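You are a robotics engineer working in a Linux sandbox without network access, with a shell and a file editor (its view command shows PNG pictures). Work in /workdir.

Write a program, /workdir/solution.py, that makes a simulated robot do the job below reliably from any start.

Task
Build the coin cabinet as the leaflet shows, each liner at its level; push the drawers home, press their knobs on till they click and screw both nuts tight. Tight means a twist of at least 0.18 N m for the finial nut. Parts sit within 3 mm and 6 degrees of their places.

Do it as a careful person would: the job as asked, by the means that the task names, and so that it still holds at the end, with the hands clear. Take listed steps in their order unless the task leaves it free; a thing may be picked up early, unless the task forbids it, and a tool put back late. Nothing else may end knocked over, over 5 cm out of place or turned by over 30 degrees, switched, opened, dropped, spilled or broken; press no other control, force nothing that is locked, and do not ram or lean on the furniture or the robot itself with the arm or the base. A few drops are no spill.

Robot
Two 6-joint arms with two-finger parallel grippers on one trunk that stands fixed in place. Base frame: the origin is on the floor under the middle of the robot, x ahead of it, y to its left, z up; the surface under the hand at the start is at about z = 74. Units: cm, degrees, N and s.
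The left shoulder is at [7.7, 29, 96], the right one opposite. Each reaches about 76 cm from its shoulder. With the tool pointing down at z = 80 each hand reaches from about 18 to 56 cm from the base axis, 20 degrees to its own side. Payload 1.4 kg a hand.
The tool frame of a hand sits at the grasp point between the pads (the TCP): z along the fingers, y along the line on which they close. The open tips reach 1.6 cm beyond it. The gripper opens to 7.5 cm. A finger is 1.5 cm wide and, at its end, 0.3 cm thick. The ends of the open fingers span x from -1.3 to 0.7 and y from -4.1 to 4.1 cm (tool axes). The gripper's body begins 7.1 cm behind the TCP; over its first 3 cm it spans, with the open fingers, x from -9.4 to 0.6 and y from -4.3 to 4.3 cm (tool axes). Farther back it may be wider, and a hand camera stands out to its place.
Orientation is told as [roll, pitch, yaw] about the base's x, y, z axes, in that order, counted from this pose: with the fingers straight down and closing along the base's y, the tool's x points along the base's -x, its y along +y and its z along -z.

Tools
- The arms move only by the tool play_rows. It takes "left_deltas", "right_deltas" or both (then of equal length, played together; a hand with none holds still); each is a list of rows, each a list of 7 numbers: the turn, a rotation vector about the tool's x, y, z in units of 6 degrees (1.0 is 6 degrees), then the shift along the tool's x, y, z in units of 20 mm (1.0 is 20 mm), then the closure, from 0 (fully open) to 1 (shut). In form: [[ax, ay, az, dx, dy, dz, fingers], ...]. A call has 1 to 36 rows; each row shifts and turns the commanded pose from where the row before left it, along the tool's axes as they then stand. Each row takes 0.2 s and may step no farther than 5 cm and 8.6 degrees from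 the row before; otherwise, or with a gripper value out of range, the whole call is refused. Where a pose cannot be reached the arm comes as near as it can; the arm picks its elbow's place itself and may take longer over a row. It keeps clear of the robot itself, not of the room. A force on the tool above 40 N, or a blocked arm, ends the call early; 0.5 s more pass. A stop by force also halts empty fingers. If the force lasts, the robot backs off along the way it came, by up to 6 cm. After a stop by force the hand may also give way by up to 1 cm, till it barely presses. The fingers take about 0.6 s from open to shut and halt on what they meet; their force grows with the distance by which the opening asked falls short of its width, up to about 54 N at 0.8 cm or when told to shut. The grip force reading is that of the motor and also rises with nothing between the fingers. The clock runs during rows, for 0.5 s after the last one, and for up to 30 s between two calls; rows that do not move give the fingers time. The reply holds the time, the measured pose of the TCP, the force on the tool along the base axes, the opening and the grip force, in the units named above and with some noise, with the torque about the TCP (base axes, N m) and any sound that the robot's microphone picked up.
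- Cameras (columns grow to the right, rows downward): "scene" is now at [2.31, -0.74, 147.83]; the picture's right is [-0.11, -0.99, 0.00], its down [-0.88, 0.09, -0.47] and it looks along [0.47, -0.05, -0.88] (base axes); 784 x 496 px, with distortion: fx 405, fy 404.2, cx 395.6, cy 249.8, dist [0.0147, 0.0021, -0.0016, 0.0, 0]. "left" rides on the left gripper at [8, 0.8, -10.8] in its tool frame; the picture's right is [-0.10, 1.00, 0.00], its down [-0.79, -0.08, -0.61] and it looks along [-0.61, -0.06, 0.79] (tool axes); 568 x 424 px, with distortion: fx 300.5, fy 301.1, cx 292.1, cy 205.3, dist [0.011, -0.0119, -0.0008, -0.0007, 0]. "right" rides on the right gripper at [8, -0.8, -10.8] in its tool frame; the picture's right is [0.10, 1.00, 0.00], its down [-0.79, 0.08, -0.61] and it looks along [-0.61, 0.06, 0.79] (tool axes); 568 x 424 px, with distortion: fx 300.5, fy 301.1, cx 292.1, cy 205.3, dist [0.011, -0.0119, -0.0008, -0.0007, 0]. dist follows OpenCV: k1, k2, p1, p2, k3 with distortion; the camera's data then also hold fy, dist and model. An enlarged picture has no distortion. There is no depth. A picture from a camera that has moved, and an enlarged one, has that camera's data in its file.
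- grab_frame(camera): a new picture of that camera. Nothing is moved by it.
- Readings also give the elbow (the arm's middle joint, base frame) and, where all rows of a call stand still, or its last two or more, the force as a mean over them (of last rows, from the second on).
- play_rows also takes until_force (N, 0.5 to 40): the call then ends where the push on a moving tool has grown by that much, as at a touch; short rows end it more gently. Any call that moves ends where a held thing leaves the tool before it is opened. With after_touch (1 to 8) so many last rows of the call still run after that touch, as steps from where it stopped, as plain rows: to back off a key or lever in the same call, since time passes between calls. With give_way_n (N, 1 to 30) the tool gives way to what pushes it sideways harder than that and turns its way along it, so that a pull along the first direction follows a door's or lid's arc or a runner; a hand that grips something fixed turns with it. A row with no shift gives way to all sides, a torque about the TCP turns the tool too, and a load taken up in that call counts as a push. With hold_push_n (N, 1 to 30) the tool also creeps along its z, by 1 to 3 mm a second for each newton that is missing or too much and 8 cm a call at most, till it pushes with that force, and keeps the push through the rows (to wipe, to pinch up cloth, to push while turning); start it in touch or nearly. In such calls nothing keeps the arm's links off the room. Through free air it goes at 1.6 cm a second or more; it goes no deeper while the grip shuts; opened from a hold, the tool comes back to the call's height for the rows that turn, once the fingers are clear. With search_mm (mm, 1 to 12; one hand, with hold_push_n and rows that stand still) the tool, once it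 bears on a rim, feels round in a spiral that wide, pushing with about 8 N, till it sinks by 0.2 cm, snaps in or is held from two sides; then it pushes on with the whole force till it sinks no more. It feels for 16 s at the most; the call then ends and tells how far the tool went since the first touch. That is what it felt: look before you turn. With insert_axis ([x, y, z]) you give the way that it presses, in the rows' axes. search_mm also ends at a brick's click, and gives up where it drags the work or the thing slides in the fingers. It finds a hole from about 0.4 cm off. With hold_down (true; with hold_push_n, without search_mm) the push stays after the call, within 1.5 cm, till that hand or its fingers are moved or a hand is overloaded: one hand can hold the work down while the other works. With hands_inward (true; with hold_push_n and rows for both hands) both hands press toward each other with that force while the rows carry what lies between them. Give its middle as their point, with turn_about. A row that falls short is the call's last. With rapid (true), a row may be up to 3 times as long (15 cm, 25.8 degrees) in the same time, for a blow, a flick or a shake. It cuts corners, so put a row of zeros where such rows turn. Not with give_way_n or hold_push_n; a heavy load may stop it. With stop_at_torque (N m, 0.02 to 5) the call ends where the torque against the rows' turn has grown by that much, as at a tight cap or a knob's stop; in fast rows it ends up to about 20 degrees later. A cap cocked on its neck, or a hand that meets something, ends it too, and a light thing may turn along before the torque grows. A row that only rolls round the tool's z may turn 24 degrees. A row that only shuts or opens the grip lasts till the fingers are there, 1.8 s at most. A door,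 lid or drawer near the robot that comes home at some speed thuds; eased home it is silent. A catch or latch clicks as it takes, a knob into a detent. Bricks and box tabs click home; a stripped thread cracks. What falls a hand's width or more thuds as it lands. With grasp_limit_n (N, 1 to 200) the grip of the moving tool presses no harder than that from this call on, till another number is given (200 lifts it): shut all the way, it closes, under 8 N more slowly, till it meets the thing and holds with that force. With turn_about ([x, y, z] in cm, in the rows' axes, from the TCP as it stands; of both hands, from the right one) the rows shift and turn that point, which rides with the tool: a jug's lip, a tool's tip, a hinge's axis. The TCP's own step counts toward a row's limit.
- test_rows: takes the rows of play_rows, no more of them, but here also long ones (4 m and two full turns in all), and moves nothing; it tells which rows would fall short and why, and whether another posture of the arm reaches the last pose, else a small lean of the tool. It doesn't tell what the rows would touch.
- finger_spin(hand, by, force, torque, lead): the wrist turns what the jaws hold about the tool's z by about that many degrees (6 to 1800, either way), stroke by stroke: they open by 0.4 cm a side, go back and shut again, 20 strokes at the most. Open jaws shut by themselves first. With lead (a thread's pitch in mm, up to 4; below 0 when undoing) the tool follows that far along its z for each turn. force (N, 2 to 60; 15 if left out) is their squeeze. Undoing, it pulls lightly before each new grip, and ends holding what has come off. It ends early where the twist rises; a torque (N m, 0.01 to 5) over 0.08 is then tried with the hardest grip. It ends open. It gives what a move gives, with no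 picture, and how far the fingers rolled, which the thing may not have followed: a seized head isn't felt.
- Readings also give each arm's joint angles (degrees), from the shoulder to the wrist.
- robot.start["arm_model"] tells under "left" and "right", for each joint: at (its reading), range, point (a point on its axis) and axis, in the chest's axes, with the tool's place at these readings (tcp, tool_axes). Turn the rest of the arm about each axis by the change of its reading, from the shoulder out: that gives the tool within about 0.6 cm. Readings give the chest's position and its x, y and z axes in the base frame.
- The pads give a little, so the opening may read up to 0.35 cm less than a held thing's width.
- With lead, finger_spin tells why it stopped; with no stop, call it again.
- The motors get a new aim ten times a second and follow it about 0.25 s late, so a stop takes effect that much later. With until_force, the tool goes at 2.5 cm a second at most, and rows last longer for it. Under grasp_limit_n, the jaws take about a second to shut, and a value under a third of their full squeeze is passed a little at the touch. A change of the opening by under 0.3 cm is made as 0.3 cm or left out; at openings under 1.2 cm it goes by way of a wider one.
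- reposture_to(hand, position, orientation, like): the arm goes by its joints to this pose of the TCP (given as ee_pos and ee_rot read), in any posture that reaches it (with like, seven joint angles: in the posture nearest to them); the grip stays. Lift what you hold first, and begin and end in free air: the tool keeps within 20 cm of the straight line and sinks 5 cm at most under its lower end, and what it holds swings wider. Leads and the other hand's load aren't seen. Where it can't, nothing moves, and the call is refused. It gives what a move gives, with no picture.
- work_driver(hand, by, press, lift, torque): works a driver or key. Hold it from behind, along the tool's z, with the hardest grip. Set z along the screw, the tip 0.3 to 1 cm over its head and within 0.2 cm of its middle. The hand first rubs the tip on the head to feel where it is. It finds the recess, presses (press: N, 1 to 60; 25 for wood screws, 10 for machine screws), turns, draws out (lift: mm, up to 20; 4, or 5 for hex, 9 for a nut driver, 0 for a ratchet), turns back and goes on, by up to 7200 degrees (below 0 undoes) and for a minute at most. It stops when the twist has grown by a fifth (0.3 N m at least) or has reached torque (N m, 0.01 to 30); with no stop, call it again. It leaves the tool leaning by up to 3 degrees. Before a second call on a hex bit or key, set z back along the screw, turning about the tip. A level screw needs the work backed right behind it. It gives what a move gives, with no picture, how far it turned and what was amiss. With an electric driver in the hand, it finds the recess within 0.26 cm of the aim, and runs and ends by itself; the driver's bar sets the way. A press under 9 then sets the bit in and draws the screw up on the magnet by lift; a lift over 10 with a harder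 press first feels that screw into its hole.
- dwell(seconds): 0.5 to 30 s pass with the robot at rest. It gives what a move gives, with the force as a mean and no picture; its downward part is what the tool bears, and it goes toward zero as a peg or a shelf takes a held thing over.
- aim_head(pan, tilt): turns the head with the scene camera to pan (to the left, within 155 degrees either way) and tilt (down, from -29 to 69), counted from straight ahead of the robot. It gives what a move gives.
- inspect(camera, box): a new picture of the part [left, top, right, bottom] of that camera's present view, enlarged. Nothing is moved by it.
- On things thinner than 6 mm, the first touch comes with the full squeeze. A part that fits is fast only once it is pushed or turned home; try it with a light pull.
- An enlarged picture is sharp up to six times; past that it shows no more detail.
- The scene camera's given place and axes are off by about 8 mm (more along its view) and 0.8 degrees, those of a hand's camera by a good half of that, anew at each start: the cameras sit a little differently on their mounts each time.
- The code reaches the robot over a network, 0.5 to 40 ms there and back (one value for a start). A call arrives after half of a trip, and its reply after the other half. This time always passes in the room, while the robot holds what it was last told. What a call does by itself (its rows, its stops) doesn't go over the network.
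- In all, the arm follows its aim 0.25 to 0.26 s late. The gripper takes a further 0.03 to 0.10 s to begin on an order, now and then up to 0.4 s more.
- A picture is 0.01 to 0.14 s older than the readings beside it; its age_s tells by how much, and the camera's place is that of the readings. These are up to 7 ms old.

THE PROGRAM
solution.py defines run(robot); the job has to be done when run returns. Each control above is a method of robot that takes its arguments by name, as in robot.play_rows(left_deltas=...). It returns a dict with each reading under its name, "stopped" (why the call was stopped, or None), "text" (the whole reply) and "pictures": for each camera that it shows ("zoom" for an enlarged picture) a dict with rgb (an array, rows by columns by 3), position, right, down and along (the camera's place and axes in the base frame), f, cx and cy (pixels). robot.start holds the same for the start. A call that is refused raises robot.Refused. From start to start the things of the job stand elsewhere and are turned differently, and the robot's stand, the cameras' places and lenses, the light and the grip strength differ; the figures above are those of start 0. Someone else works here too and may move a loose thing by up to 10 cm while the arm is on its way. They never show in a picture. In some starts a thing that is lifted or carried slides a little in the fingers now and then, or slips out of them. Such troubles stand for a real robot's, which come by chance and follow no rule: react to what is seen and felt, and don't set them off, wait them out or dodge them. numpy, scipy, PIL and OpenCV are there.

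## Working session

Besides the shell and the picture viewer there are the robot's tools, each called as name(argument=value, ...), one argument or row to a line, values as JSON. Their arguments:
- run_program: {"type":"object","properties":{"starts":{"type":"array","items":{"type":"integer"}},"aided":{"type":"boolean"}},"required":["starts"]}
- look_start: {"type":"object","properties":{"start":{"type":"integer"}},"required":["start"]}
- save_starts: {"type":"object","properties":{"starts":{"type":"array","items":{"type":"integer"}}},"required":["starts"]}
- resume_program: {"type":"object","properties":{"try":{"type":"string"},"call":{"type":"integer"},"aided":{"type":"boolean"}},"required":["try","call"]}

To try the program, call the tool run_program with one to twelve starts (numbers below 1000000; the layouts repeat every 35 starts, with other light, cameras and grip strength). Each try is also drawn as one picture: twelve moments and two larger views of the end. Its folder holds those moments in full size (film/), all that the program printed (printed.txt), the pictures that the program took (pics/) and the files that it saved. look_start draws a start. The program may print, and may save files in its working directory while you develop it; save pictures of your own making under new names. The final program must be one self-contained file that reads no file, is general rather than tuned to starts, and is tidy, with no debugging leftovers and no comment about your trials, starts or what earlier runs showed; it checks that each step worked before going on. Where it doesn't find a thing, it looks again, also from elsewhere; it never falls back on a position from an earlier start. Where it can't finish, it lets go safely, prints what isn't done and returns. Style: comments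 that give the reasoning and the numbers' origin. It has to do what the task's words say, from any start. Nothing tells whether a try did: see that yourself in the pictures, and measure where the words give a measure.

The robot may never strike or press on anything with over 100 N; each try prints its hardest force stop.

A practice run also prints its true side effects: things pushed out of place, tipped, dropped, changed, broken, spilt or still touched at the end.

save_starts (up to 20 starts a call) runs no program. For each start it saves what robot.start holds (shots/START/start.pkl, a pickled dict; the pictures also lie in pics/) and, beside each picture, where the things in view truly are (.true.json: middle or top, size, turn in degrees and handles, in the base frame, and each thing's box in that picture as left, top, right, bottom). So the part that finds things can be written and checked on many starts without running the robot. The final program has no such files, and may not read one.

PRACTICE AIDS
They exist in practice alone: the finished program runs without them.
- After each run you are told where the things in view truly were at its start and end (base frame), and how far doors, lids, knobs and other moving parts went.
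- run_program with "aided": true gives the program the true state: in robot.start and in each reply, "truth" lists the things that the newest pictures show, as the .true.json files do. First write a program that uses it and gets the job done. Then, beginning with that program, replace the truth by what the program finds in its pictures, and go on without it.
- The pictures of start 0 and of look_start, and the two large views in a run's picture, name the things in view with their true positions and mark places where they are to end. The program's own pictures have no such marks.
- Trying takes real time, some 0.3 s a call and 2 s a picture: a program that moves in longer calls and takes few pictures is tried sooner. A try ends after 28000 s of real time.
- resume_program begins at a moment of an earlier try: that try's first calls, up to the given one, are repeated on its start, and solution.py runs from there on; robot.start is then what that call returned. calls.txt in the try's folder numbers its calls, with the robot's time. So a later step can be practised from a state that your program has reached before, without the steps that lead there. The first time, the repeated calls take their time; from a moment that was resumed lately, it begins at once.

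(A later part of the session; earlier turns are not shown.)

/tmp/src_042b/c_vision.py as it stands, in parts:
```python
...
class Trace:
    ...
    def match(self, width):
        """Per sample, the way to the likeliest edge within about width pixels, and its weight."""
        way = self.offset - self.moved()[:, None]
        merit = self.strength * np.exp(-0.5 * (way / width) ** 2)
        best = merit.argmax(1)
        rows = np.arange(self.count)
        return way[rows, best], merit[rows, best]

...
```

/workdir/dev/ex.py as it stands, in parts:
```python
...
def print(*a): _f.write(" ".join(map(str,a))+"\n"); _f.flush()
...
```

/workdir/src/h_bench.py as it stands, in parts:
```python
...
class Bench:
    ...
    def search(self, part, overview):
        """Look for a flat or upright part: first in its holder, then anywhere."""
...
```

```bash
cd /workdir; W=190 dev/l 043_start13 60 400 | cut -c1-190 | grep -v "^ *spot\|^travel" | head -150
```

```text
77 missing [] ['green', 'red', 'blue', 'orange']
79  look #1 c21 True [0.94] left [ 0.9 -0.16 0.47 -0.88 2.47 -0.19] | 88 85 99 97 92 96
81  look #2 c23 True [0.91] left [-0.18 0.12 -0.06 0.15 0.8 0.17] | 77 98 97 95 83 100
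82 errors [ 1.91 0.33 0.31 0.01 0.23 -0.14] [-0.06 0.1 -0.01 2.71 -0.23 -0.04 0.02 0.04 0.02 0.24 0.14 -0.07]
85  look #3 c26 True [0.92] right [ 1.17 -0.08 0.15 -1.06 0.77 1.99] | 87 97 83 95 96 100
87  look #4 c28 True [0.87] right [-0.19 -0.23 -0.09 -0.09 0.57 -0.02] | 89 84 93 76 100 83
88 errors [ 1.8 -0.13 0.13 -0.18 0.02 0.39] [ 0.15 -0.03 0.03 1.33 -0.79 -1.33 -0.02 0.01 0.03 0.22 -0.07 0.02]
90 === CHECKPOINT plinth call 29 real 138 t 43.0
91 plinth False 11.43736310014297 106.60731978785822
92 GRIP left -0.035199242840937485 [0. 0. 0.] z [ 0.35 -0.61 -0.71] x [-0.35 0.61 -0.71]
94  look #5 c34 True [0.96] left [ 0.05 0.48 -0.38 0.74 0.36 0.32] 
96  look #6 c38 True [0.95] left [-0.03 0.01 -0.08 0.08 0.07 -0.03] 
98  at grip, miss [ 0.01 -0.06 0.04 -0.16 0.01 -0.06] opening 2.30
100 GRIP right -0.03318545283748085 [0. 0. 0.] z [ 0.24 0.66 -0.71] x [-0.24 -0.66 -0.71]
102  look #7 c45 True [0.95] right [-0.03 -0.27 -0.14 -0.73 0.24 -0.11] 
104  at grip, miss [-0.03 -0.03 0.05 0.15 0.08 0.01] opening 2.30
106  carried [ 0.07 -0.01 0.04 -0.94 1.41 0.09] [-0.25 -0.01 -0.01 0.34 2.19 1.31] [0.53, 0.53]
107  look #8 c61 True [0.84, 0.57, 0.84] left [ 0.06 0.04 -0.23 -0.09 -0.01 0.01] right [-0.08 0.04 -0.24 -0.13 0. 0.02] 
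111 plinth True 0.33009925064830353 177.87632420136106
112 GRIP left -0.0337391907517985 [0. 0. 0.] z [ 0.24 -0.66 -0.71] x [-0.24 0.66 -0.71]
114  look #9 c68 True [0.96] left [ 0.1 0.03 0.02 -0.07 -0.05 0.21] 
116  at grip, miss [-0.06 0.05 -0.05 0.12 -0.11 -0.02] opening 2.30
118 GRIP right -0.0333399890816127 [0. 0. 0.] z [ 0.12 0.7 -0.71] x [-0.12 -0.7 -0.71]
120  look #10 c77 True [0.91, 0.91, 0.91] right [ 0.04 -0.06 -0.07 -0.04 0.03 -0.09] 
122  at grip, miss [ 0.04 0.04 0.05 -0.14 -0. -0.08] opening 2.30
124  carried [-0.01 0.65 0. 1.14 1.09 1.06] [ 0.12 -0.56 -0.05 -0.83 1.43 -0.19] [0.53, 0.53]
125  look #11 c93 True [0.93] left [ 0.03 0. -0.2 0.08 -0.02 -0.27] right [-0.11 -0.01 -0.1 -0.12 -0.06 0.27] 
129 plinth False 0.24208470371032542 95.59188803610141
130 GRIP left -0.03375236353926092 [0. 0. 0.] z [ 0.24 -0.66 -0.71] x [-0.24 0.66 -0.71]
132  look #12 c100 True [0.95] left [ 0.1 0.11 0.06 0.09 -0.09 0.29] 
134  at grip, miss [-0.04 -0.01 -0.02 -0.07 0.04 -0.04] opening 2.30
136 GRIP right -0.03331179798457952 [0. 0. 0.] z [ 0.12 0.7 -0.71] x [-0.12 -0.7 -0.71]
138  look #13 c109 True [0.93] right [ 0.11 -0.09 0.03 -0.22 -0.18 -0.19] 
140  at grip, miss [-0.03 -0.04 -0.04 0.01 0.08 0.36] opening 2.30
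142  carried [-0.13 0.22 -0.29 -0.46 2.14 0.21] [-0.32 -0.18 0.01 0.32 2.01 0.66] [0.53, 0.53]
143  look #14 c126 True [0.89, 0.72, 0.85] left [-0.06 -0.07 -0.07 -0.11 0.04 -0.12] right [-0.07 0.02 -0.13 0.03 0.13 0.06] 
147 plinth True 0.4578124585616248 178.80888073804067
148 GRIP left -0.03380056190084076 [0. 0. 0.] z [ 0.24 -0.66 -0.71] x [-0.24 0.66 -0.71]
150  look #15 c133 True [0.96] left [ 0.04 0.02 0.01 -0.09 0.01 0.14] 
152  at grip, miss [-0.01 0.09 0.04 -0.11 -0.09 -0.03] opening 2.30
154 GRIP right -0.03333881975114828 [0. 0. 0.] z [ 0.12 0.7 -0.71] x [-0.12 -0.7 -0.71]
156  look #16 c142 True [0.83, 0.9, 0.91] right [ 0.06 -0.03 -0. -0.06 -0.02 -0.19] 
158  at grip, miss [-0.03 0.08 -0.03 -0.26 -0.27 -0.06] opening 2.30
160  carried [ 0.21 0.54 -0.1 0.32 1.58 0.45] [ 0.31 0.28 -0.08 0.17 0.76 0.22] [0.53, 0.53]
161  look #17 c158 True [0.93] left [-0.01 -0.02 -0.16 0.03 0. -0.26] right [-0.1 0.02 -0.11 -0.09 -0.02 0.32] 
165 plinth False 0.6795040903958625 91.32481777315132
166 GRIP left -0.03375030761088535 [0. 0. 0.] z [ 0.24 -0.66 -0.71] x [-0.24 0.66 -0.71]
168  look #18 c165 True [0.95] left [0.01 0.04 0. 0.1 0.01 0.06] 
170  at grip, miss [ 0. 0.05 -0.11 0.13 -0.13 0.17] opening 2.30
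172 GRIP right -0.033338856673443745 [0. 0. 0.] z [ 0.12 0.7 -0.71] x [-0.12 -0.7 -0.71]
174  look #19 c176 True [0.93] right [ 0.09 -0.07 0.05 -0.12 -0.16 -0.12] 
176  at grip, miss [ 0.02 -0.06 -0.01 -0.07 0.1 0.25] opening 2.30
178  carried [-0.2 0.57 -0.23 0.05 1.88 1.04] [-0.39 0.06 -0.03 0.53 2.43 0.77] [0.53, 0.53]
179  look #20 c190 True [0.81, 0.67, 0.88] left [-0.02 -0.05 -0.04 -0.13 -0.02 -0.13] right [-0.05 -0.05 -0.1 0.01 0.03 0.25] 
181 TROUBLE plinth the plinth does not face the front 
204 plinth True 0.649441735754771 178.3072190218278
205 GRIP left -0.03954465494595937 [0. 0. 0.] z [ 0.7 -0.12 -0.71] x [-0.7 0.12 -0.71]
207  look #21 c214 True [0.93] left [-0.07 -0.02 0.13 0.41 0. -0.21] 
209  at grip, miss [ 0.02 -0.03 0.01 -0.08 0.01 -0.29] opening 2.30
211 GRIP right -0.034847717859062585 [0. 0. 0.] z [ 0.54 0.45 -0.71] x [-0.54 -0.45 -0.71]
213  look #22 c226 True [0.93] right [-0.08 0.13 0.12 0.14 0.12 0.27] 
215  at grip, miss [-0.1 -0.07 -0.11 0.05 -0.16 0. ] opening 2.30
217       REPLY play_rows None {'left hand out of reach, approached as far as the arm can': 'row 20 (row 20: the arm would meet the other arm; short by 0.6 cm and 0.0 degrees)'}
218  carried [-1.18 2.3 2.5 1.71 2.34 0.15] [-0.6 -2.55 2.36 -2.97 2.18 -0.67] [0.53, 0.53]
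219       REPLY play_rows None {'left hand out of reach, approached as far as the arm can': 'row 2 (row 2: the arm would meet the other arm; short by 0.3 cm and 0.0 degrees)'}
220 TROUBLE plinth the left arm fell short in row 2 (row 2: the arm would meet the other arm; short by 0.3 cm and 0.0 degrees) 
221       REPLY play_rows None {'left hand out of reach, approached as far as the arm can': 'row 1 (row 1: the arm would meet the other arm; short by 0.4 cm and 0.0 degrees)'}
245 plinth False 2.825672499839988 111.057193649937
246 GRIP left -0.07209395218739162 [0. 0. 0.] z [ 0.43 -0.75 -0.5 ] x [-0.25 0.43 -0.87]
248  look #23 c261 True [0.96] left [ 0.08 0.04 -0.01 -0.01 0.04 0.23] 
250  at grip, miss [ 0.06 0.05 -0.06 -0.08 0.01 -0.03] opening 2.30
252 GRIP right -0.05088220683738488 [0. 0. 0.] z [ 0.3 0.81 -0.5 ] x [-0.17 -0.47 -0.87]
254  look #24 c271 True [0.94] right [ 0.05 0.02 0.06 0.07 0.04 -0.14] 
256  at grip, miss [ 0.02 0.08 0.02 0.18 0. -0.06] opening 2.30
258  carried [ 0.81 0.17 -0. -0.81 0.4 0.74] [-0.4 0.23 0.07 1.27 2.48 2.09] [0.53, 0.53]
259  look #25 c289 True [0.82, 0.58, 0.82] left [ 0.01 -0.01 -0.06 -0.23 0.16 0.12] right [-0.06 -0. -0.1 0.09 0.31 -0.06] 
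263 plinth True 0.4655625945754828 174.11112450860492
264 GRIP left -0.07139942455688074 [0. 0. 0.] z [ 0.43 -0.75 -0.5 ] x [-0.25 0.43 -0.87]
266  look #26 c296 True [0.94] left [ 0.07 0.02 0.05 -0.14 -0.01 0.19] 
268  at grip, miss [ 0.05 -0.02 -0.01 -0.12 0.12 -0.15] opening 2.30
270 GRIP right -0.04088413787615754 [0. 0. 0.] z [ 0.3 0.81 -0.5 ] x [-0.17 -0.47 -0.87]
272  look #27 c305 True [0.88] right [ 0. -0.02 0.02 0.09 0.16 -0.09] 
274  at grip, miss [ 0.07 -0.01 -0.06 0.12 0.17 -0.12] opening 2.30
276  carried [ 0.85 0.06 -0.07 -0.62 -0.41 0.1 ] [ 0.88 0.39 -0. 0.46 0.17 0.01] [0.46, 0.49]
277  look #28 c324 True [0.91, 0.87, 0.91] left [-0.06 0.08 -0.09 0.02 0.29 0.2 ] right [-0.09 -0.02 -0.14 -0.08 0.11 0.13] 
281 plinth False 0.9247986918528872 87.64603741299044
282 GRIP left -0.05894611902078607 [0. 0. 0.] z [ 0.7 -0.12 -0.71] x [-0.7 0.12 -0.71]
284  look #29 c331 True [0.92] left [-0.02 0.07 0.05 0.56 -0.34 -0.39] 
286  at grip, miss [ 0.01 -0.01 0.05 0.05 0.08 -0. ] opening 2.30
288 GRIP right -0.036786896246852094 [0. 0. 0.] z [ 0.95 0.17 -0.26] x [-0.25 -0.04 -0.97]
289       REPLY play_rows None {'right hand out of reach, approached as far as the arm can': 'row 18 (row 18: the arm would meet the other arm; short by 0.6 cm and 1.0 degrees)'}
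290 TROUBLE plinth the right arm fell short in row 18 (row 18: the arm would meet the other arm; short by 0.6 cm and 1.0 degrees) 
313 plinth False 0.9418171284566477 87.66219675561814
314 GRIP left -0.07688820539483579 [0. 0. 0.] z [ 0.45 -0.54 -0.71] x [-0.45 0.54 -0.71]
316  look #30 c368 True [0.94] left [ 0.09 0.11 0.01 0.22 -0.23 0.17] 
318  at grip, miss [-0.02 0.05 0.07 -0.01 -0.07 -0.23] opening 2.30
320 GRIP right -0.03780890216103359 [0. 0. 0.] z [ 0.95 0.17 -0.26] x [-0.25 -0.04 -0.97]
321       REPLY play_rows None {'right hand out of reach, approached as far as the arm can': 'row 18 (row 18: the arm would meet the other arm; short by 3.2 cm and 3.0 degrees)'}
322 TROUBLE plinth the right arm fell short in row 18 (row 18: the arm would meet the other arm; short by 3.2 cm and 3.0 degrees) 
345 plinth False 0.915813052245326 87.64428875289741
346 GRIP left -0.35317609982612735 [0. 0. 0.] z [ 0.3 -0.81 -0.5 ] x [-0.17 0.47 -0.87]
348  look #31 c401 True [0.93] left [ 0.1 0.04 0.03 0.04 -0.1 0.28] 
350  at grip, miss [-0. 0.08 -0.02 0.05 0.1 -0.22] opening 2.30
352 GRIP right -0.03787318622043041 [0. 0. 0.] z [ 0.95 0.17 -0.26] x [-0.25 -0.04 -0.97]
353       REPLY play_rows None {'right hand out of reach, approached as far as the arm can': 'row 19 (row 19: the arm would meet the other arm; short by 1.9 cm and 2.0 degrees)'}
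354 TROUBLE plinth the right arm fell short in row 19 (row 19: the arm would meet the other arm; short by 1.9 cm and 2.0 degrees) 
377 plinth False 0.8923441302553616 87.67403262312087
378 GRIP left -0.7290536958756152 [0. 0. 0.] z [ 0.17 -0.95 -0.26] x [-0.04 0.25 -0.97]
380  look #32 c432 True [0.96] left [ 0.1 -0.02 0.1 -0.08 -0.09 0.22] 
382  at grip, miss [-0.03 0.09 0.03 -0.01 0.14 -0.2 ] opening 2.30
384 GRIP right -0.03900148483613076 [0. 0. 0.] z [ 0.17 0.95 -0.26] x [-0.04 -0.25 -0.97]
386  look #33 c440 True [0.93] right [ 0.04 -0.05 -0.02 0.02 0.42 -0.34] 
388  at grip, miss [ 0.01 -0.08 0.03 -0.09 -0.2 -0.03] opening 2.30
390  carried [-0.31 0.02 0.06 -2.34 0.92 -1.16] [-0.17 0.13 0.1 1.47 1. 2.07] [0.53, 0.46]
391  look #34 c456 True [0.82, 0.67, 0.84] left [ 0.13 -0.08 0.06 -0.12 -0.27 -0.37] right [-0.02 -0.02 0.01 0.05 0.03 0.28] 
395 plinth True 0.3269250546840447 -0.005073297335741245
396 === CHECKPOINT draw left call 459 real 666 t 555.3
397 DRAW 8.468155681003694
398 GRIP left -0.7081499124256019 [-0.21 0. 11.47] z [ 0.26 0. -0.97] x [-0. 1. -0.]
400  look #35 c463 True [0.94] left [-0.07 0.02 0.25 -0.17 -0.03 0.21] 
```

```bash
cd /workdir; grep -n "CHECKPOINT\|TROUBLE\|^cabinet\|  press\|pin:\|pulled" runs/043_start13/dbg.txt | sed -n '12,140p' | cut -c1-150
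```

```text
588:=== CHECKPOINT left tray call 672 real 922 t 791.0
599:=== CHECKPOINT turn call 690 real 949 t 819.0
600:cabinet 5.2682305599960815 12.37206973604751
617:cabinet 0.9064407905357341 3.778970831895725
618:=== CHECKPOINT liner 1 call 724 real 993 t 860.5
657:=== CHECKPOINT drawer 1 call 770 real 1037 t 907.8
709:=== CHECKPOINT push 1 call 821 real 1106 t 961.8
726:=== CHECKPOINT liner 2 call 835 real 1127 t 981.9
735:TROUBLE liner 2 the left arm stopped in row 10 (left hand): the held thing left the tool; the commanded pose is now the measured one 
794:=== CHECKPOINT drawer 2 call 916 real 1207 t 1057.8
869:=== CHECKPOINT push 2 call 998 real 1319 t 1153.5
886:=== CHECKPOINT liner 3 call 1010 real 1339 t 1175.7
929:=== CHECKPOINT drawer 3 call 1062 real 1410 t 1240.4
992:=== CHECKPOINT push 3 call 1126 real 1549 t 1322.4
1023:=== CHECKPOINT liner 4 call 1154 real 1619 t 1366.0
1062:=== CHECKPOINT drawer 4 call 1198 real 1670 t 1417.1
1118:=== CHECKPOINT push 4 call 1250 real 1769 t 1471.8
1149:=== CHECKPOINT knob 1 call 1276 real 1839 t 1515.1
1187:  pin: depth 0.01 astray 0.08
1188:  press 4 [0.25 0.03 0.02] [-4.8 -3.5 -0.5] 
1189:  press 6 [ 0.46  0.04 -0.05] [-5.2 -4.7  0. ] 
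1190:  press 8 [ 0.62 -0.01 -0.11] [-4.1 -0.5 -3.1] 
1192:  press 10 [ 0.64 -0.11 -0.29] [-3.3  5.2 -3.3] snap
1199:=== CHECKPOINT knob 2 call 1336 real 1988 t 1589.2
1236:  pin: depth 0.58 astray 0.27
1255:  pin: depth 0.54 astray 0.11
1275:  pin: depth -0.03 astray 0.06
1276:  press 4 [0.15 0.01 0.03] [-2.2  0.  -2.4] 
1277:  press 6 [ 0.27 -0.07 -0.08] [-2.5  3.2 -3.7] 
1279:  press 8 [ 0.26 -0.14 -0.22] [-3.4  1.5 -3.5] snap
1286:=== CHECKPOINT knob 3 call 1440 real 2250 t 1708.8
1324:  pin: depth 0.60 astray 0.44
1343:  pin: depth 0.37 astray 0.39
1344:  press 4 [ 0.14  0.05 -0.05] [-7.4 -1.3  0.7] 
1345:  press 6 [ 0.16  0.01 -0.1 ] [-6.9 -0.7 -1. ] 
1346:  press 8 [ 0.16 -0.04 -0.2 ] [-6.   1.2  0.1] 
1347:  press 10 [ 0.14 -0.17 -0.29] [-7.6  2.2  0.9] 
1348:  press 12 [ 0.18 -0.26 -0.4 ] [-8.4  4.1  1. ] 
1349:  press 14 [ 0.1  -0.64 -0.96] [-10.7  -1.8   2.8] 
1353:  pulled 0.01732280164032929
1378:  pin: depth 0.20 astray 0.24
1379:  press 4 [ 0.15 -0.09 -0.13] [-5.8 -0.4 -0.5] 
1380:  press 6 [ 0.19 -0.18 -0.25] [-6.2 -0.7 -0.3] 
1381:  press 8 [ 0.26 -0.28 -0.42] [-6.2 -3.4  1.3] 
1382:  press 10 [ 0.14 -0.43 -0.55] [-7.8  0.5  3.6] 
1383:  press 12 [ 0.13 -0.45 -0.72] [-11.5  -1.8   3.5] 
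1384:  press 14 [ 0.16 -0.55 -0.84] [-6.3  3.4  1.7] 
1388:  pulled 0.0690513246107356
1415:  pin: depth 0.59 astray 0.18
1416:TROUBLE knob 3 the knob 4 does not go in 
1473:  pin: depth 0.12 astray 0.07
1475:  press 4 [ 0.26 -0.01 -0.15] [-4.7 -2.3 -1.1] snap
1482:=== CHECKPOINT knob 4 call 1696 real 2738 t 1995.4
1544:  pin: depth 0.55 astray 0.03
1572:  pin: depth 0.17 astray 0.09
1573:  press 4 [ 0.12 -0.05 -0.03] [-6.6 -1.9  2.2] 
1574:  press 6 [ 0.24 -0.09 -0.08] [-5.3 -1.6  0.6] 
1575:  press 8 [ 0.19 -0.24 -0.09] [-3.8  0.9  1.3] 
1576:  press 10 [ 0.16 -0.38 -0.18] [-6.4  3.1  3.3] 
1577:  press 12 [ 0.21 -0.48 -0.26] [-9.5 -0.8  2.3] 
1578:  press 14 [ 0.15 -0.66 -0.36] [-10.6  -2.    2.7] 
1579:  press 16 [ 0.11 -0.85 -0.48] [-10.2   3.5   6.2] 
1580:  press 18 [ 0.02 -1.67 -1.21] [-10.8  -3.    8.8] 
1584:  pulled 0.006660947618904345
1628:  pin: depth 0.25 astray 0.10
1629:  press 4 [ 0.17 -0.06 -0.03] [-1.  -0.4 -0.6] 
1630:  press 6 [ 0.21 -0.12 -0.09] [-4.3 -0.1 -1.8] 
1631:  press 8 [ 0.25 -0.28 -0.12] [-3.3  1.   0.2] 
1632:  press 10 [ 0.15 -0.34 -0.14] [-5.2  1.8  2. ] 
1633:  press 12 [ 0.13 -0.44 -0.2 ] [-9.5  0.4  2.2] 
1634:  press 14 [ 0.08 -0.74 -0.36] [-7.3  1.2  7. ] 
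1635:  press 16 [ 0.07 -0.85 -0.42] [-12.7  -2.    5.6] 
1636:  press 18 [ 0.01 -0.98 -0.53] [-12.2  -0.4   9.8] 
1637:  press 20 [ 0.02 -1.13 -0.64] [-16.3  -2.6   8.6] 
1641:  pulled -0.9244832625974952
1652:TROUBLE knob 4 the knob 2 is not seen in its place 
1741:  pin: depth 0.26 astray 0.15
1742:  press 4 [ 0.07  0.1  -0.36] [ 0.4  0.  -0.5] 
1743:  press 6 [ 0.05  0.18 -0.48] [-3.8 -1.4 -0.2] 
1745:  press 8 [ 0.03  0.27 -0.61] [-5.5 -0.8  0.9] snap
1752:=== CHECKPOINT top call 2037 real 3250 t 2414.6
1795:=== CHECKPOINT draw right call 2087 real 3310 t 2478.2
1807:=== CHECKPOINT nut 1 call 2102 real 3327 t 2505.6
1853:=== CHECKPOINT screw 1 call 2159 real 3396 t 2564.5
```

```bash
cd /workdir; W=200 dev/l 043_start13 1482 1760 | cut -c1-200 | grep -v "^ *[0-9]* *spot\|^travel" | head -150
```

```text
1482 === CHECKPOINT knob 4 call 1696 real 2738 t 1995.4
1483 choose {3: (-5.529431742609691)}
1484 TAKE knob 2 right score -5.5 tcp [0.98 0. 1.25] z [-1. 0. 0.] x [ 0. -0. 1.] to [32.3 5.02 74.9 ] 60
1487  look #148 c1702 True [0.87, 0.71, 0.9] right [ 0.19 -0.1 0.14 -0.07 -0.42 0.38] 
1489  at grip, miss [ 0.01 0.04 -0.05 0.02 0.09 -0.19] opening 3.60
1491 PUT knob 2 right [32.3 5.02 74.9 ] 0
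1493  look #149 c1715 True [0.93] right [ 0.02 -0.04 0.07 -0.05 -0.03 0.56] 
1495   line up: miss 1.11 [-0.02 -0.35 0.89 -3.89 2.23 0.36]
1496  look #150 c1719 True [0.93] right [ 0.05 -0.04 -0.15 0.01 0.01 0.04] 
1498   line up: miss 0.64 [ 0.11 0.13 -0.55 1.53 -0.92 0.18]
1508  look #151 c1735 True [0.44, 0.45, 0.88] right [-0.2 0.09 0.14 0.14 0.33 0.26] 
1510  placed knob 2 True off 0.65 [-0.01 -0.64 -0.02 0.3 1.17 -0.03]
1511 TAKE knob 2 right score -1.0 tcp [1.02 0. 2.12] z [-0.71 0. -0.71] x [-0.71 0. 0.71] to [43.32 8.74 85.57] -79
1513  look #152 c1740 True [0.83, 0.86, 0.86] right [-0.05 -0.03 -0.01 -0.12 0.24 -0.25] 
1515  at grip, miss [ 0.03 0.01 -0.04 -0. 0.04 0.27] opening 3.60
1517 PUT knob 2 right [43.36 8.64 85.57] 0
1519  watch left from [-16.64 16.1 -3.4 ] sine 0.98 [(0.21), (0.34), (0.56)]
1521  look #153 c1753 True [0.83, 0.68, 0.83] right [-0.2 0.08 -0.07 -0.03 0.26 0.55] left [ 0.06 0.05 -0.02 0.05 0.11 0.3 ] 
1525   line up: miss 0.64 [-0.54 -0.19 0.11 0.3 -2.64 -1.38]
1526  look #154 c1761 True [0.84, 0.85, 0.85] right [ 0.05 -0.01 -0.01 -0.01 -0.12 -0.02] left [-0.01 0. 0. 0.01 0.02 0.01] 
1530   line up: miss 0.13 [ 0.09 0.08 0.04 0.19 0.53 -0.63]
1540  look #155 c1776 True [0.83, 0.85, 0.82] right [-0.12 0.11 0.03 0.14 0.12 0.26] left [-0.01 -0.02 0. -0.03 -0.01 -0.09] 
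1544   pin: depth 0.55 astray 0.03
1545  look #156 c1783 True [0.83, 0.82, 0.84] right [ 0.09 -0.17 -0.1 -0.3 0.12 -0.28] left [-0.09 -0.01 -0. -0.12 0.19 -0.09] 
1549   line up: miss 0.47 [ 0.05 -0.39 -0.2 -1.45 2.01 0.56]
1550  look #157 c1790 True [0.84, 0.84, 0.84] right [ 0.02 0.01 -0.02 0.11 0.02 -0.13] left [ 0. 0.01 0. 0.05 -0.07 0.05] 
1554   line up: miss 0.04 [ 0.01 -0.02 -0.03 -0.11 -0.42 -0.26]
1563    wiggle 0.60: 0.39 [ 0.02 -0.16 0. 0.24 0.36 -0.13] lag [ 0.1 0.1 0.3 -1.6 -1.5 0.1] F [-2.2 1. 1.8]
1564    wiggle 0.60: 0.09 [ 0.18 -0.23 0. -0.68 -0.2 0.67] lag [ 0.2 0.3 0.1 -0.9 -0.9 -0.5] F [-3.1 -3.5 0.4]
1568  look #158 c1809 True [0.86, 0.81, 0.65] right [-0.24 0.21 0.1 0.2 0.24 0.52] left [ 0.02 -0.02 -0. 0.03 -0.09 -0.05] 
1572   pin: depth 0.17 astray 0.09
1573   press 4 [ 0.12 -0.05 -0.03] [-6.6 -1.9 2.2] 
1574   press 6 [ 0.24 -0.09 -0.08] [-5.3 -1.6 0.6] 
1575   press 8 [ 0.19 -0.24 -0.09] [-3.8 0.9 1.3] 
1576   press 10 [ 0.16 -0.38 -0.18] [-6.4 3.1 3.3] 
1577   press 12 [ 0.21 -0.48 -0.26] [-9.5 -0.8 2.3] 
1578   press 14 [ 0.15 -0.66 -0.36] [-10.6 -2. 2.7] 
1579   press 16 [ 0.11 -0.85 -0.48] [-10.2 3.5 6.2] 
1580   press 18 [ 0.02 -1.67 -1.21] [-10.8 -3. 8.8] 
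1581  look #159 c1822 True [0.73, 0.41, 0.77] right [ 0.13 -0.09 -0.12 -0.14 -0.13 -0.54] left [-0.02 -0. 0.01 -0.05 0.04 0.04] 
1584   pulled 0.006660947618904345
1585  look #160 c1829 True [0.85, 0.8, 0.82] right [-0.01 0.02 -0.02 -0.09 0.04 -0.05] left [-0.01 -0.02 0.01 -0.01 0.01 -0. ] 
1589   line up: miss 0.65 [-0.04 -0.47 -0.1 -2.6 2.08 -9.02]
1590  look #161 c1837 True [0.87, 0.88, 0.84] right [-0.02 0. 0. -0.01 0.01 0.1 ] left [ 0.01 0.01 -0. 0.04 -0.02 0.03] 
1594   line up: miss 0.04 [ 0. -0. 0.04 -0.05 -0.07 -0.23]
1603  look #162 c1852 True [0.84, 0.73, 0.82] right [ 0.03 -0.05 -0.1 -0.12 0.16 -0.22] left [-0.03 -0.01 -0.01 0.02 0.01 -0.04] 
1607   line up: miss 0.65 [-0.25 -0.44 -0.33 -0.79 2.63 2.53]
1608  look #163 c1861 True [0.88, 0.88, 0.87] right [ 0.02 0.01 0.06 0.06 -0.03 -0.08] left [ 0.01 0. 0. 0.03 -0.03 0.03] 
1612   line up: miss 0.17 [ 0. 0.03 0.15 0.35 -0.48 -0.64]
1620    wiggle 0.60: 0.17 [ 0.2 -0.5 0. -0.65 -0.32 0.08] lag [ 0.3 0.3 0.2 -1.3 -0.5 0. ] F [0.3 0.6 1.5]
1624  look #164 c1879 True [0.86, 0.83, 0.64] right [-0.25 0.17 0.05 0.18 0.3 0.57] left [ 0.02 -0.01 0.01 0.03 -0.12 -0.07] 
1628   pin: depth 0.25 astray 0.10
1629   press 4 [ 0.17 -0.06 -0.03] [-1. -0.4 -0.6] 
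1630   press 6 [ 0.21 -0.12 -0.09] [-4.3 -0.1 -1.8] 
1631   press 8 [ 0.25 -0.28 -0.12] [-3.3 1. 0.2] 
1632   press 10 [ 0.15 -0.34 -0.14] [-5.2 1.8 2. ] 
1633   press 12 [ 0.13 -0.44 -0.2 ] [-9.5 0.4 2.2] 
1634   press 14 [ 0.08 -0.74 -0.36] [-7.3 1.2 7. ] 
1635   press 16 [ 0.07 -0.85 -0.42] [-12.7 -2. 5.6] 
1636   press 18 [ 0.01 -0.98 -0.53] [-12.2 -0.4 9.8] 
1637   press 20 [ 0.02 -1.13 -0.64] [-16.3 -2.6 8.6] 
1638  look #165 c1893 True [0.77, 0.38, 0.7] right [-0.06 0.05 -0.17 -0.1 0.27 0.07] left [-0.05 -0.04 -0. -0.02 0.01 -0.14] 
1641   pulled -0.9244832625974952
1642       REPLY play_rows None {'heard': 'thud'}
1643  look #166 c1901 False [0.54, 0.59, 0.58] right [ 0.03 0.02 0.02 -0.16 -0.39 -0.17] left [ 0.05 0.01 0.02 -0.01 0.1 0.28] 
1647  look #167 c1901 False [0.56, 0.49, 0.56] right [ 0.08 0.04 -0. -0.11 -0.41 -0.29] left [ 0.09 0.02 0.03 -0.02 0.09 0.31] 
1651  placed knob 2 False off 0.13 [ 0.13 0. 0.01 -0.01 0.17 -0.09]
1652 TROUBLE knob 4 the knob 2 is not seen in its place 
1660 choose {}
1661  watch left from [-16.17 -9.6 -2.84] sine 0.93 [(0.41)]
1663  look #168 c1925 True [0.83, 0.67, 0.81] left [-0.05 -0.01 -0.01 0.09 0.03 -0.03] 
1666  look #169 c1925 False [0.65, 0.51, 0.61] left [-0.05 0.08 -0.03 0.28 -0.09 0.01] 
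1670  look #170 c1925 False [0.65, 0.52, 0.64] left [-0.03 0.11 -0.03 0.28 -0.08 0.07] 
1682 TAKE knob 2 right score -10.4 tcp [1.21 0. 0. ] z [-0.57 0. 0.82] x [-0.82 0. -0.57] to [35.66 24.07 75.7 ] -90
1684  look #171 c1944 True [0.89] right [ 0.08 0.24 0.13 0.57 -0.1 0.32] 
1686  look #172 c1949 True [0.93] right [ 0.02 0.02 0.02 0.08 -0.08 -0.04] 
1688  at grip, miss [-0. -0.01 0.12 -0.16 0.01 -0.07] opening 3.60
1690 PUT knob 2 right [35.66 24.07 75.7 ] 0
1692  look #173 c1961 True [0.7, 0.42, 0.7] right [-0.07 -0.09 -0.13 -0.21 0.22 0.03] 
1694   line up: miss 0.81 [ 0.01 0.04 -0.7 -3.2 0.31 0.36]
1702  look #174 c1975 True [0.62, 0.46, 0.6] right [-0.16 -0.08 -0.13 -0.17 0.36 0.14] 
1704  placed knob 2 True off 0.93 [ 0.17 0.4 0.82 1.22 -0.19 -0.31]
1705 TAKE knob 2 left score -1.6 tcp [1.07 0. 1.98] z [-0.77 0. -0.64] x [-0.64 0. 0.77] to [44.53 7.02 85.64] 37
1708  look #175 c1981 True [0.9, 0.65, 0.47] left [ 0.03 0.03 0.08 -0.02 0.11 0.33] 
1710  look #176 c1987 True [0.88, 0.9, 0.9] left [ 0.11 0.01 -0.04 -0. -0.36 -0.12] 
1712  at grip, miss [-0.01 0.01 -0.04 -0.19 0.05 0.01] opening 3.60
1714 PUT knob 2 left [44.32 6.85 85.64] 0
1716  watch right from [ -6.5 -22.56 -3.88] sine 1.00 [(0.11), (0.34), (0.56)]
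1718  look #177 c2002 True [0.84, 0.71, 0.79] left [-0.11 0.03 -0.12 -0. 0.51 0.04] right [ 0.08 0.01 -0.18 -0.26 0.16 -0.43] 
1722   line up: miss 1.22 [-1.19 0.01 -0.22 0.23 0.22 -1.11]
1723  look #178 c2010 True [0.84, 0.85, 0.82] left [-0.01 -0.06 -0.01 0.05 0.16 -0.23] right [-0.02 0.05 -0.01 0.03 0.07 0.03] 
1727   line up: miss 0.15 [ 0.04 -0.13 0.04 0.47 -1.29 -0.01]
1737  look #179 c2025 True [0.83, 0.72, 0.83] left [-0.1 -0.12 -0. 0.01 0.05 -0.12] right [ 0.04 0.04 -0.01 -0.01 0.02 -0.04] 
1741   pin: depth 0.26 astray 0.15
1742   press 4 [ 0.07 0.1 -0.36] [ 0.4 0. -0.5] 
1743   press 6 [ 0.05 0.18 -0.48] [-3.8 -1.4 -0.2] 
1744       REPLY play_rows None {'heard': 'snap'}
1745   press 8 [ 0.03 0.27 -0.61] [-5.5 -0.8 0.9] snap
1746  look #180 c2037 True [0.82, 0.82, 0.82] left [-0.01 0.12 -0.09 0.22 0.07 0.25] right [-0.01 0. 0. 0.05 0.13 0.01] 
1750  placed knob 2 True off 0.06 [-0. 0. -0.04 -0.71 -1.14 0.22]
1751 push home 0.09205864097651784
1752 === CHECKPOINT top call 2037 real 3250 t 2414.6
1753 TAKE top right score -0.3 tcp [-1.45 0. 3.09] z [ 0.71 0. -0.71] x [-0.71 0. -0.71] to [50.11 8.94 87.4 ] 19
1756  look #181 c2042 True [0.88, 0.87, 0.87] right [-0.08 0.05 -0.08 -0.01 0.25 0.12] 
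1758  at grip, miss [ 0.05 0.06 0.02 -0.17 0.1 -0.04] opening 7.50
1760 PUT top right [50.02 8.91 87.4 ] 0
```

```bash
cd /workdir; cat dev/sh.py | head -30; ls runs/043_start13/s | head -3; python3 dev/sh.py -r 043_start13 -s 0.6 158 164
```

```text
#!/usr/bin/env python3
# usage: sh.py [-s scale] [-r run] n1 n2 ... : stack look snapshots into v/a.jpg
import sys,glob,cv2,numpy as np
a=sys.argv[1:]; sc=0.7; d=sorted(glob.glob('/workdir/runs/*'))[-1]
while a[0][0]=='-':
    if a[0]=='-s': sc=float(a[1])
    else: d=glob.glob('/workdir/runs/'+a[1])[0]
    a=a[2:]
I=[cv2.imread(f'{d}/s/{int(n):03d}.jpg') for n in a]; rows=[[]]
for i in I:
    if rows[-1] and sum(x.shape[1] for x in rows[-1])+i.shape[1]>1950: rows.append([])
    rows[-1].append(i)
rows=[np.hstack([np.pad(i,((0,max(x.shape[0] for x in r)-i.shape[0]),(0,0),(0,0))) for i in r]) for r in rows]
w=max(r.shape[1] for r in rows)
cv2.imwrite('/workdir/v/a.jpg',cv2.resize(np.vstack([np.pad(r,((0,0),(0,w-r.shape[1]),(0,0))) for r in rows]),None,fx=sc,fy=sc,interpolation=cv2.INTER_AREA),[1,92])
001.jpg
001.pkl
002.jpg
```

View /workdir/v/a.jpg

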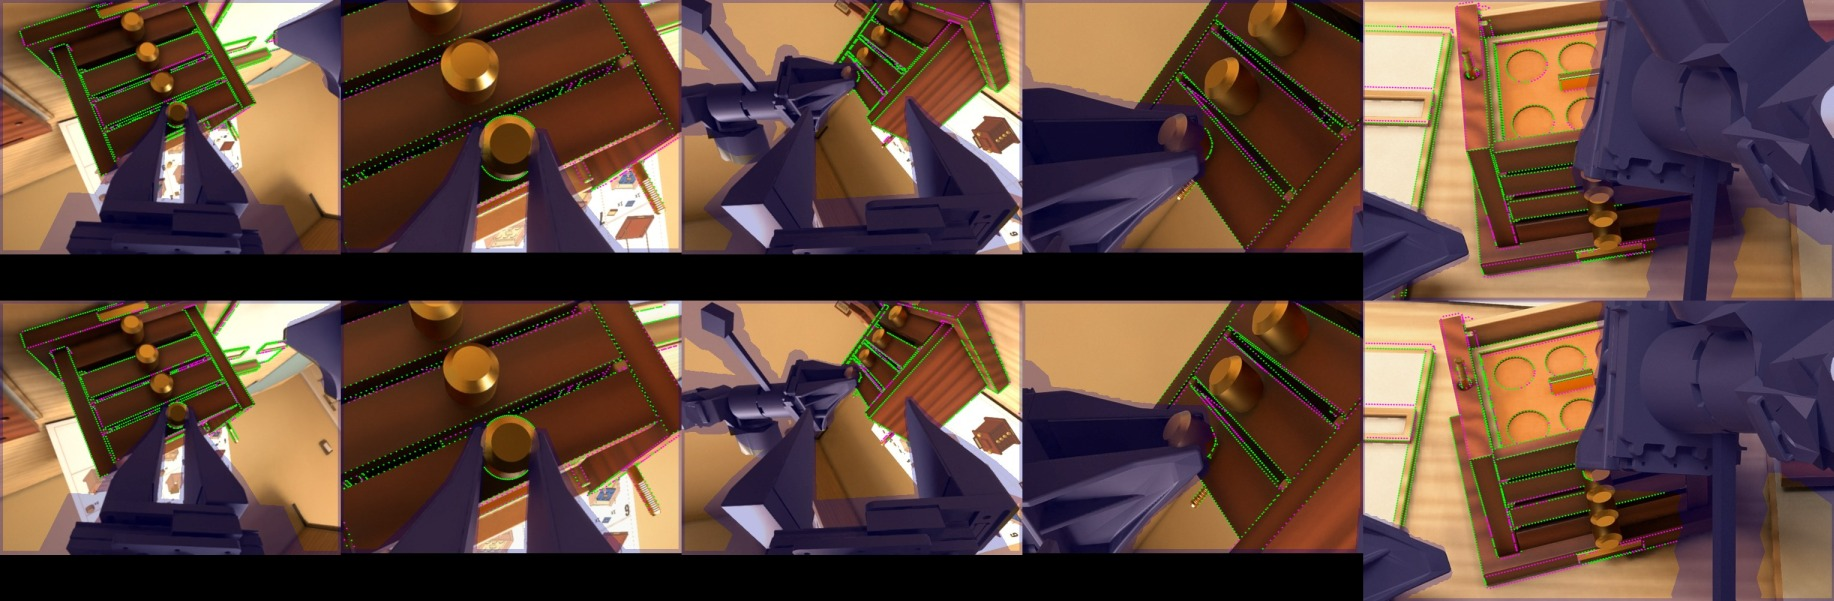

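```bash
cd /workdir; cat > /tmp/z.py <<'E'
import cv2,numpy as np,sys
rows=[]
for n in (157,158,164,179):
    im=cv2.imread(f'/workdir/runs/043_start13/s/{n:03d}.jpg')
    a=im[60:360,568+130:568+430]; b=im[70:370,3*568+100:3*568+400]
    rows.append(np.vstack([a,b]))
cv2.imwrite('/workdir/v/a.jpg',cv2.resize(np.hstack(rows),None,fx=1.3,fy=1.3),[1,92])
E
python3 /tmp/z.py; grep -A3 "look #15[78] \|look #164 " runs/043_start13/dbg.txt | cut -c1-200
```

```text
 look #157 c1790 True [0.84, 0.84, 0.84] right [ 0.02  0.01 -0.02  0.11  0.02 -0.13] left [ 0.    0.01  0.    0.05 -0.07  0.05] 
      plinth [ 0.05 -0.01  0.    0.01  0.01 -0.04] 0.85/200 1.00/15 0.64/125 1.00/11 0.54/121 
      drawer 4 [-0.02 -0.    0.    0.05 -0.11  0.05] 0.82/97 0.73/74 0.61/84 0.79/186 0.88/241 
      knob 2 [-0.01 -0.   -0.    0.02 -0.61  0.02] 0.91/20 1.00/58 0.93/14 1.00/51 0.00/0 | 88 73 64 85 87 88 82 82
--
 look #158 c1809 True [0.86, 0.81, 0.65] right [-0.24  0.21  0.1   0.2   0.24  0.52] left [ 0.02 -0.02 -0.    0.03 -0.09 -0.05] 
      plinth [ 0.08 -0.    0.    0.03 -0.01 -0.12] 0.86/169 0.91/20 0.68/130 1.00/6 0.54/120 
      drawer 4 [-0.   -0.05 -0.    0.12  0.39  0.02] 0.87/110 0.81/95 0.59/75 0.72/155 0.99/266 
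      knob 2 [-0.03  0.01 -0.07 -0.2  -3.16 -0.27] 1.00/19 1.00/59 1.00/7 1.00/21 0.00/0 | 86 78 77 87 86 68 71 84
--
 look #164 c1879 True [0.86, 0.83, 0.64] right [-0.25  0.17  0.05  0.18  0.3   0.57] left [ 0.02 -0.01  0.01  0.03 -0.12 -0.07] 
      plinth [ 0.06 -0.    0.    0.   -0.01 -0.06] 0.76/169 0.91/20 0.71/155 1.00/10 0.58/157 
      drawer 4 [ 0.01 -0.03 -0.    0.06  0.23  0.08] 0.91/116 0.91/115 0.55/52 0.73/148 0.99/282 
      knob 2 [-0.04  0.01 -0.01 -0.17 -2.38 -0.23] 1.00/20 1.00/58 1.00/6 0.89/16 0.91/10 | 81 75 89 86 86 68 81 75
```

View /workdir/v/a.jpg

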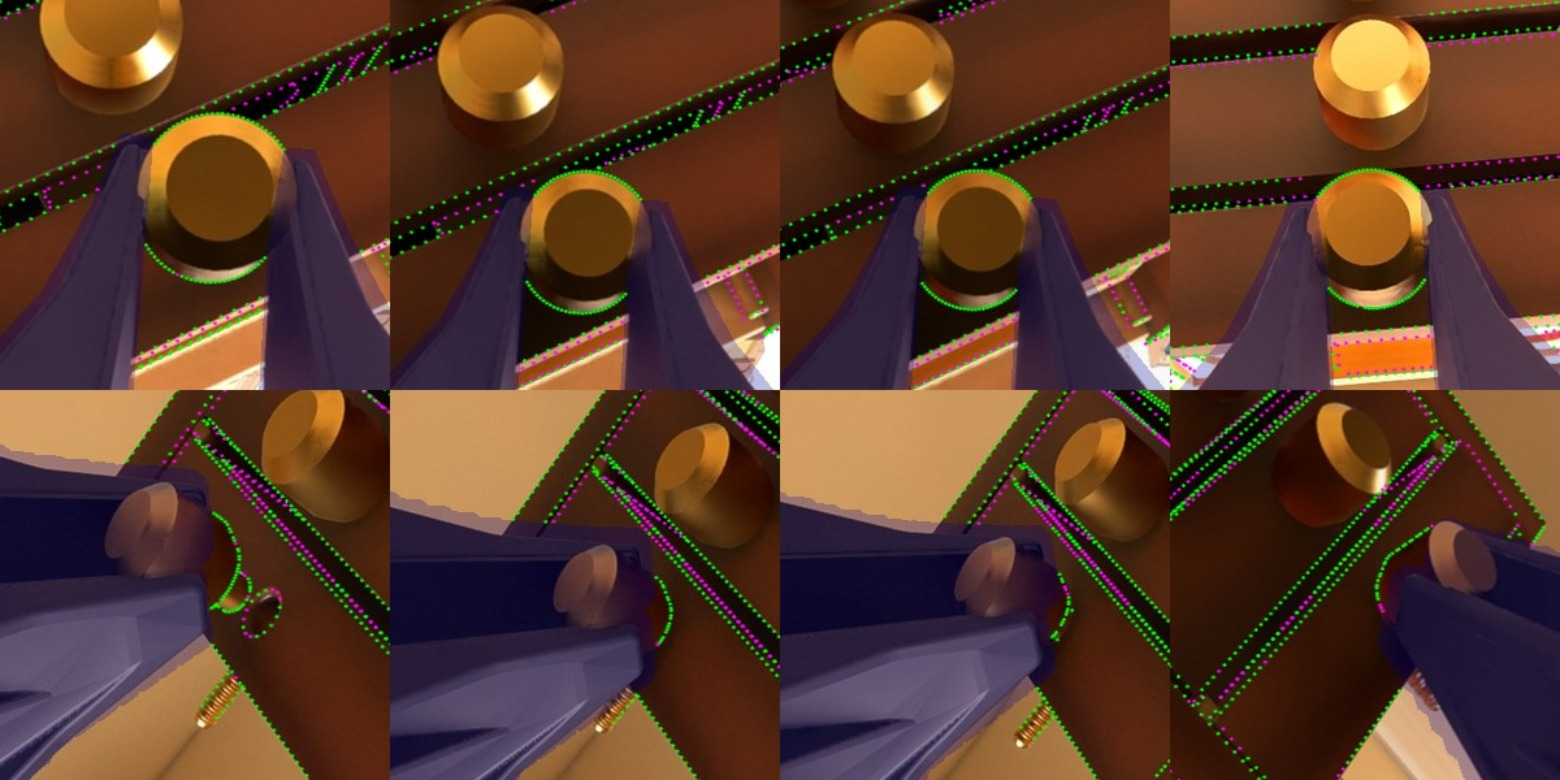

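```bash
cd /workdir; cat > dev/kn.py <<'E'
import re,glob,sys
for f in sorted(glob.glob('/workdir/runs/%s*/dbg.txt'%sys.argv[1])):
    step=arm=None; cur=None; wig=0
    def out():
        if cur: print(f.split('/')[-2][4:],*cur)
    for L in open(f):
        if 'CHECKPOINT' in L: out(); cur=None; step=L.split('CHECKPOINT ')[1].split(' call')[0]
        if not step or not step.startswith('knob'): continue
        if L.startswith('PUT'): arm=L.split()[3][0]
        if L.startswith('TAKE'): g=re.search(r'z \[(.*?)\]',L)[1].split(); tilt=g[2]
        if 'line up' in L: wig=0; out(); cur=None
        if 'wiggle' in L: wig+=1
        if 'pin:' in L: out(); cur=[step[-1],arm,tilt,'w%d'%wig,L.split()[2],L.split()[4]]
        if '  press' in L and cur:
            m=re.match(r'\s*press (\d+) \[(.*?)\] \[(.*?)\](.*)',L); v=[float(x) for x in m[2].split()]
            cur[6:]=[f'F{m[1]}','(%.2f %.2f %.2f)'%tuple(v),'SNAP' if 'snap' in m[4] else 'NO']
        if 'REPLY' in L and 'snap' in L and not cur: print(f.split('/')[-2][4:],step[-1],arm,tilt,'w%d'%wig,'snap in feed')
    out()
E
python3 dev/kn.py 043 | awk '{printf "%-62s%s", $0, (NR%2? "| ":"\n")}'
```

```text
start11 1 r -0.82 w0 -0.02 0.15 F6 (0.22 -0.04 -0.19) SNAP    | start11 2 r 0. w0 0.01 0.07 F6 (0.35 -0.03 -0.30) SNAP        
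start11 3 r -0.57 w0 0.03 0.10 F8 (0.53 -0.07 -0.56) SNAP     | start11 4 l -0.77 w0 0.04 0.05 F12 (0.09 -0.02 -0.10) SNAP    
start12 1 r -0.82 w0 0.54 0.13                                | start12 1 r -0.82 w0 -0.01 0.08 F10 (0.01 -0.15 -0.05) SNAP   
start12 2 r -0.71 w0 0.00 0.05 F10 (0.02 -0.13 -0.14) SNAP    | start12 3 r -0.77 w0 0.08 0.02 F10 (0.02 -0.19 -0.10) SNAP    
start12 4 l -0.77 w0 0.10 0.03 F4 (0.16 0.01 -0.12) SNAP      | start13 1 r -0.77 w0 0.01 0.08 F10 (0.64 -0.11 -0.29) SNAP    
start13 2 r -0.77 w0 0.58 0.27                                | start13 2 r -0.77 w0 0.54 0.11                                
start13 2 r -0.77 w0 -0.03 0.06 F8 (0.26 -0.14 -0.22) SNAP    | start13 3 r -0.77 w0 0.60 0.44                                
start13 3 r -0.77 w0 0.37 0.39 F14 (0.10 -0.64 -0.96) NO      | start13 3 r -0.77 w0 0.20 0.24 F14 (0.16 -0.55 -0.84) NO      
start13 3 r -0.77 w0 0.59 0.18                                | start13 3 r -0.71 w0 0.12 0.07 F4 (0.26 -0.01 -0.15) SNAP     
start13 4 r -0.71 w0 0.55 0.03                                | start13 4 r -0.71 w2 0.17 0.09 F18 (0.02 -1.67 -1.21) NO      
start13 4 r -0.71 w1 0.25 0.10 F20 (0.02 -1.13 -0.64) NO      | start13 4 l -0.64 w0 0.26 0.15 F8 (0.03 0.27 -0.61) SNAP      
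start14 1 r -0.82 w0 snap in feed                             | start14 2 l -0.71 w0 -0.10 0.11 F10 (0.15 0.04 -0.22) SNAP    
start14 3 r -0.71 w0 0.01 0.04 F14 (0.25 -0.89 -0.49) SNAP    | start14 4 r -0.71 w0 0.47 0.12 F16 (0.05 -0.59 -0.69) SNAP    
start15 1 r -0.82 w0 0.02 0.10 F8 (0.24 -0.11 -0.14) SNAP     | start15 2 r -0.82 w0 snap in feed                             
start15 3 r -0.82 w0 0.06 0.10 F8 (0.25 -0.07 -0.17) SNAP     | start15 4 l -0.77 w1 0.05 0.07 F4 (0.11 -0.02 -0.04) SNAP     
start16 1 r -0.42 w0 0.04 0.33 F16 (-0.04 -0.61 -0.91) NO     | start16 1 r -0.42 w0 -0.02 0.49 F12 (0.06 -0.60 -0.82) NO     
start16 2 l -0.77 w0 snap in feed                             | start16 3 r -0.77 w0 0.22 0.11 F8 (0.20 -0.28 -0.65) SNAP     
start16 4 r -0.71 w0 0.09 0.03 F14 (0.41 -1.21 -0.42) SNAP    | start17 1 r -0.82 w0 -0.06 0.20 F8 (0.06 -0.09 -0.18) SNAP    
start17 2 r -0.82 w0 -0.02 0.09 F4 (0.05 -0.02 -0.04) SNAP    | start17 3 r -0.71 w0 0.03 0.04 F4 (0.03 0.01 -0.01) SNAP      
start17 4 r 0. w0 0.75 0.18                                   | start17 4 r 0. w3 0.94 0.36                                   
start17 4 r 0. w0 0.62 0.81                                   | start17 4 r 0. w0 0.09 0.02 F8 (0.02 -0.25 -0.25) SNAP        
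start18 1 r -0.77 w0 0.64 0.11                                | start18 1 r -0.77 w0 0.34 0.12 F6 (0.53 -0.81 -0.16) SNAP     
start18 2 r -0.77 w0 0.59 0.51                                | start18 2 r -0.77 w0 0.49 0.14 F8 (0.05 -0.29 -0.72) SNAP     
start18 3 r -0.42 w1 snap in feed                             | start18 4 r -0.42 w0 -0.14 0.19 F6 (0.05 -0.14 -0.25) SNAP    
start19 1 l -0.77 w0 snap in feed                             | start19 2 r -0.77 w0 snap in feed                             
start19 3 r -0.77 w0 0.06 0.10 F6 (0.12 -0.09 -0.20) SNAP     | start19 4 r -0.71 w0 0.57 0.13                                
start19 4 r -0.71 w0 0.48 0.19 F12 (-0.01 -0.71 -1.00) NO     | start19 4 r -0.71 w0 0.44 0.14 F6 (0.49 -0.17 -1.37) NO       
start20 1 r -0.26 w0 0.06 0.05 F10 (0.10 -0.04 -0.18) SNAP    | start20 2 r -0.77 w0 0.07 0.06 F10 (0.45 -0.01 -0.28) SNAP    
start20 3 r -0.71 w0 0.50 0.28                                | start20 3 r -0.71 w5 0.60 0.35                                
start20 3 r -0.71 w0 -0.06 0.08 F8 (0.29 -0.09 -0.19) SNAP    | start20 4 r 0. w0 0.65 0.49                                   
start20 4 r 0. w0 0.21 0.05 F14 (-0.07 -0.44 -0.73) SNAP      | start21 1 r -0.82 w0 0.03 0.09 F8 (0.19 -0.08 -0.14) SNAP     
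start21 2 r -0.77 w0 0.03 0.13 F4 (0.07 -0.03 -0.05) SNAP     | start21 3 r -0.77 w0 0.08 0.05 F8 (0.16 -0.09 -0.14) SNAP     
start21 4 l -0.71 w0 0.11 0.06 F14 (0.09 0.33 -0.29) SNAP     | 
```

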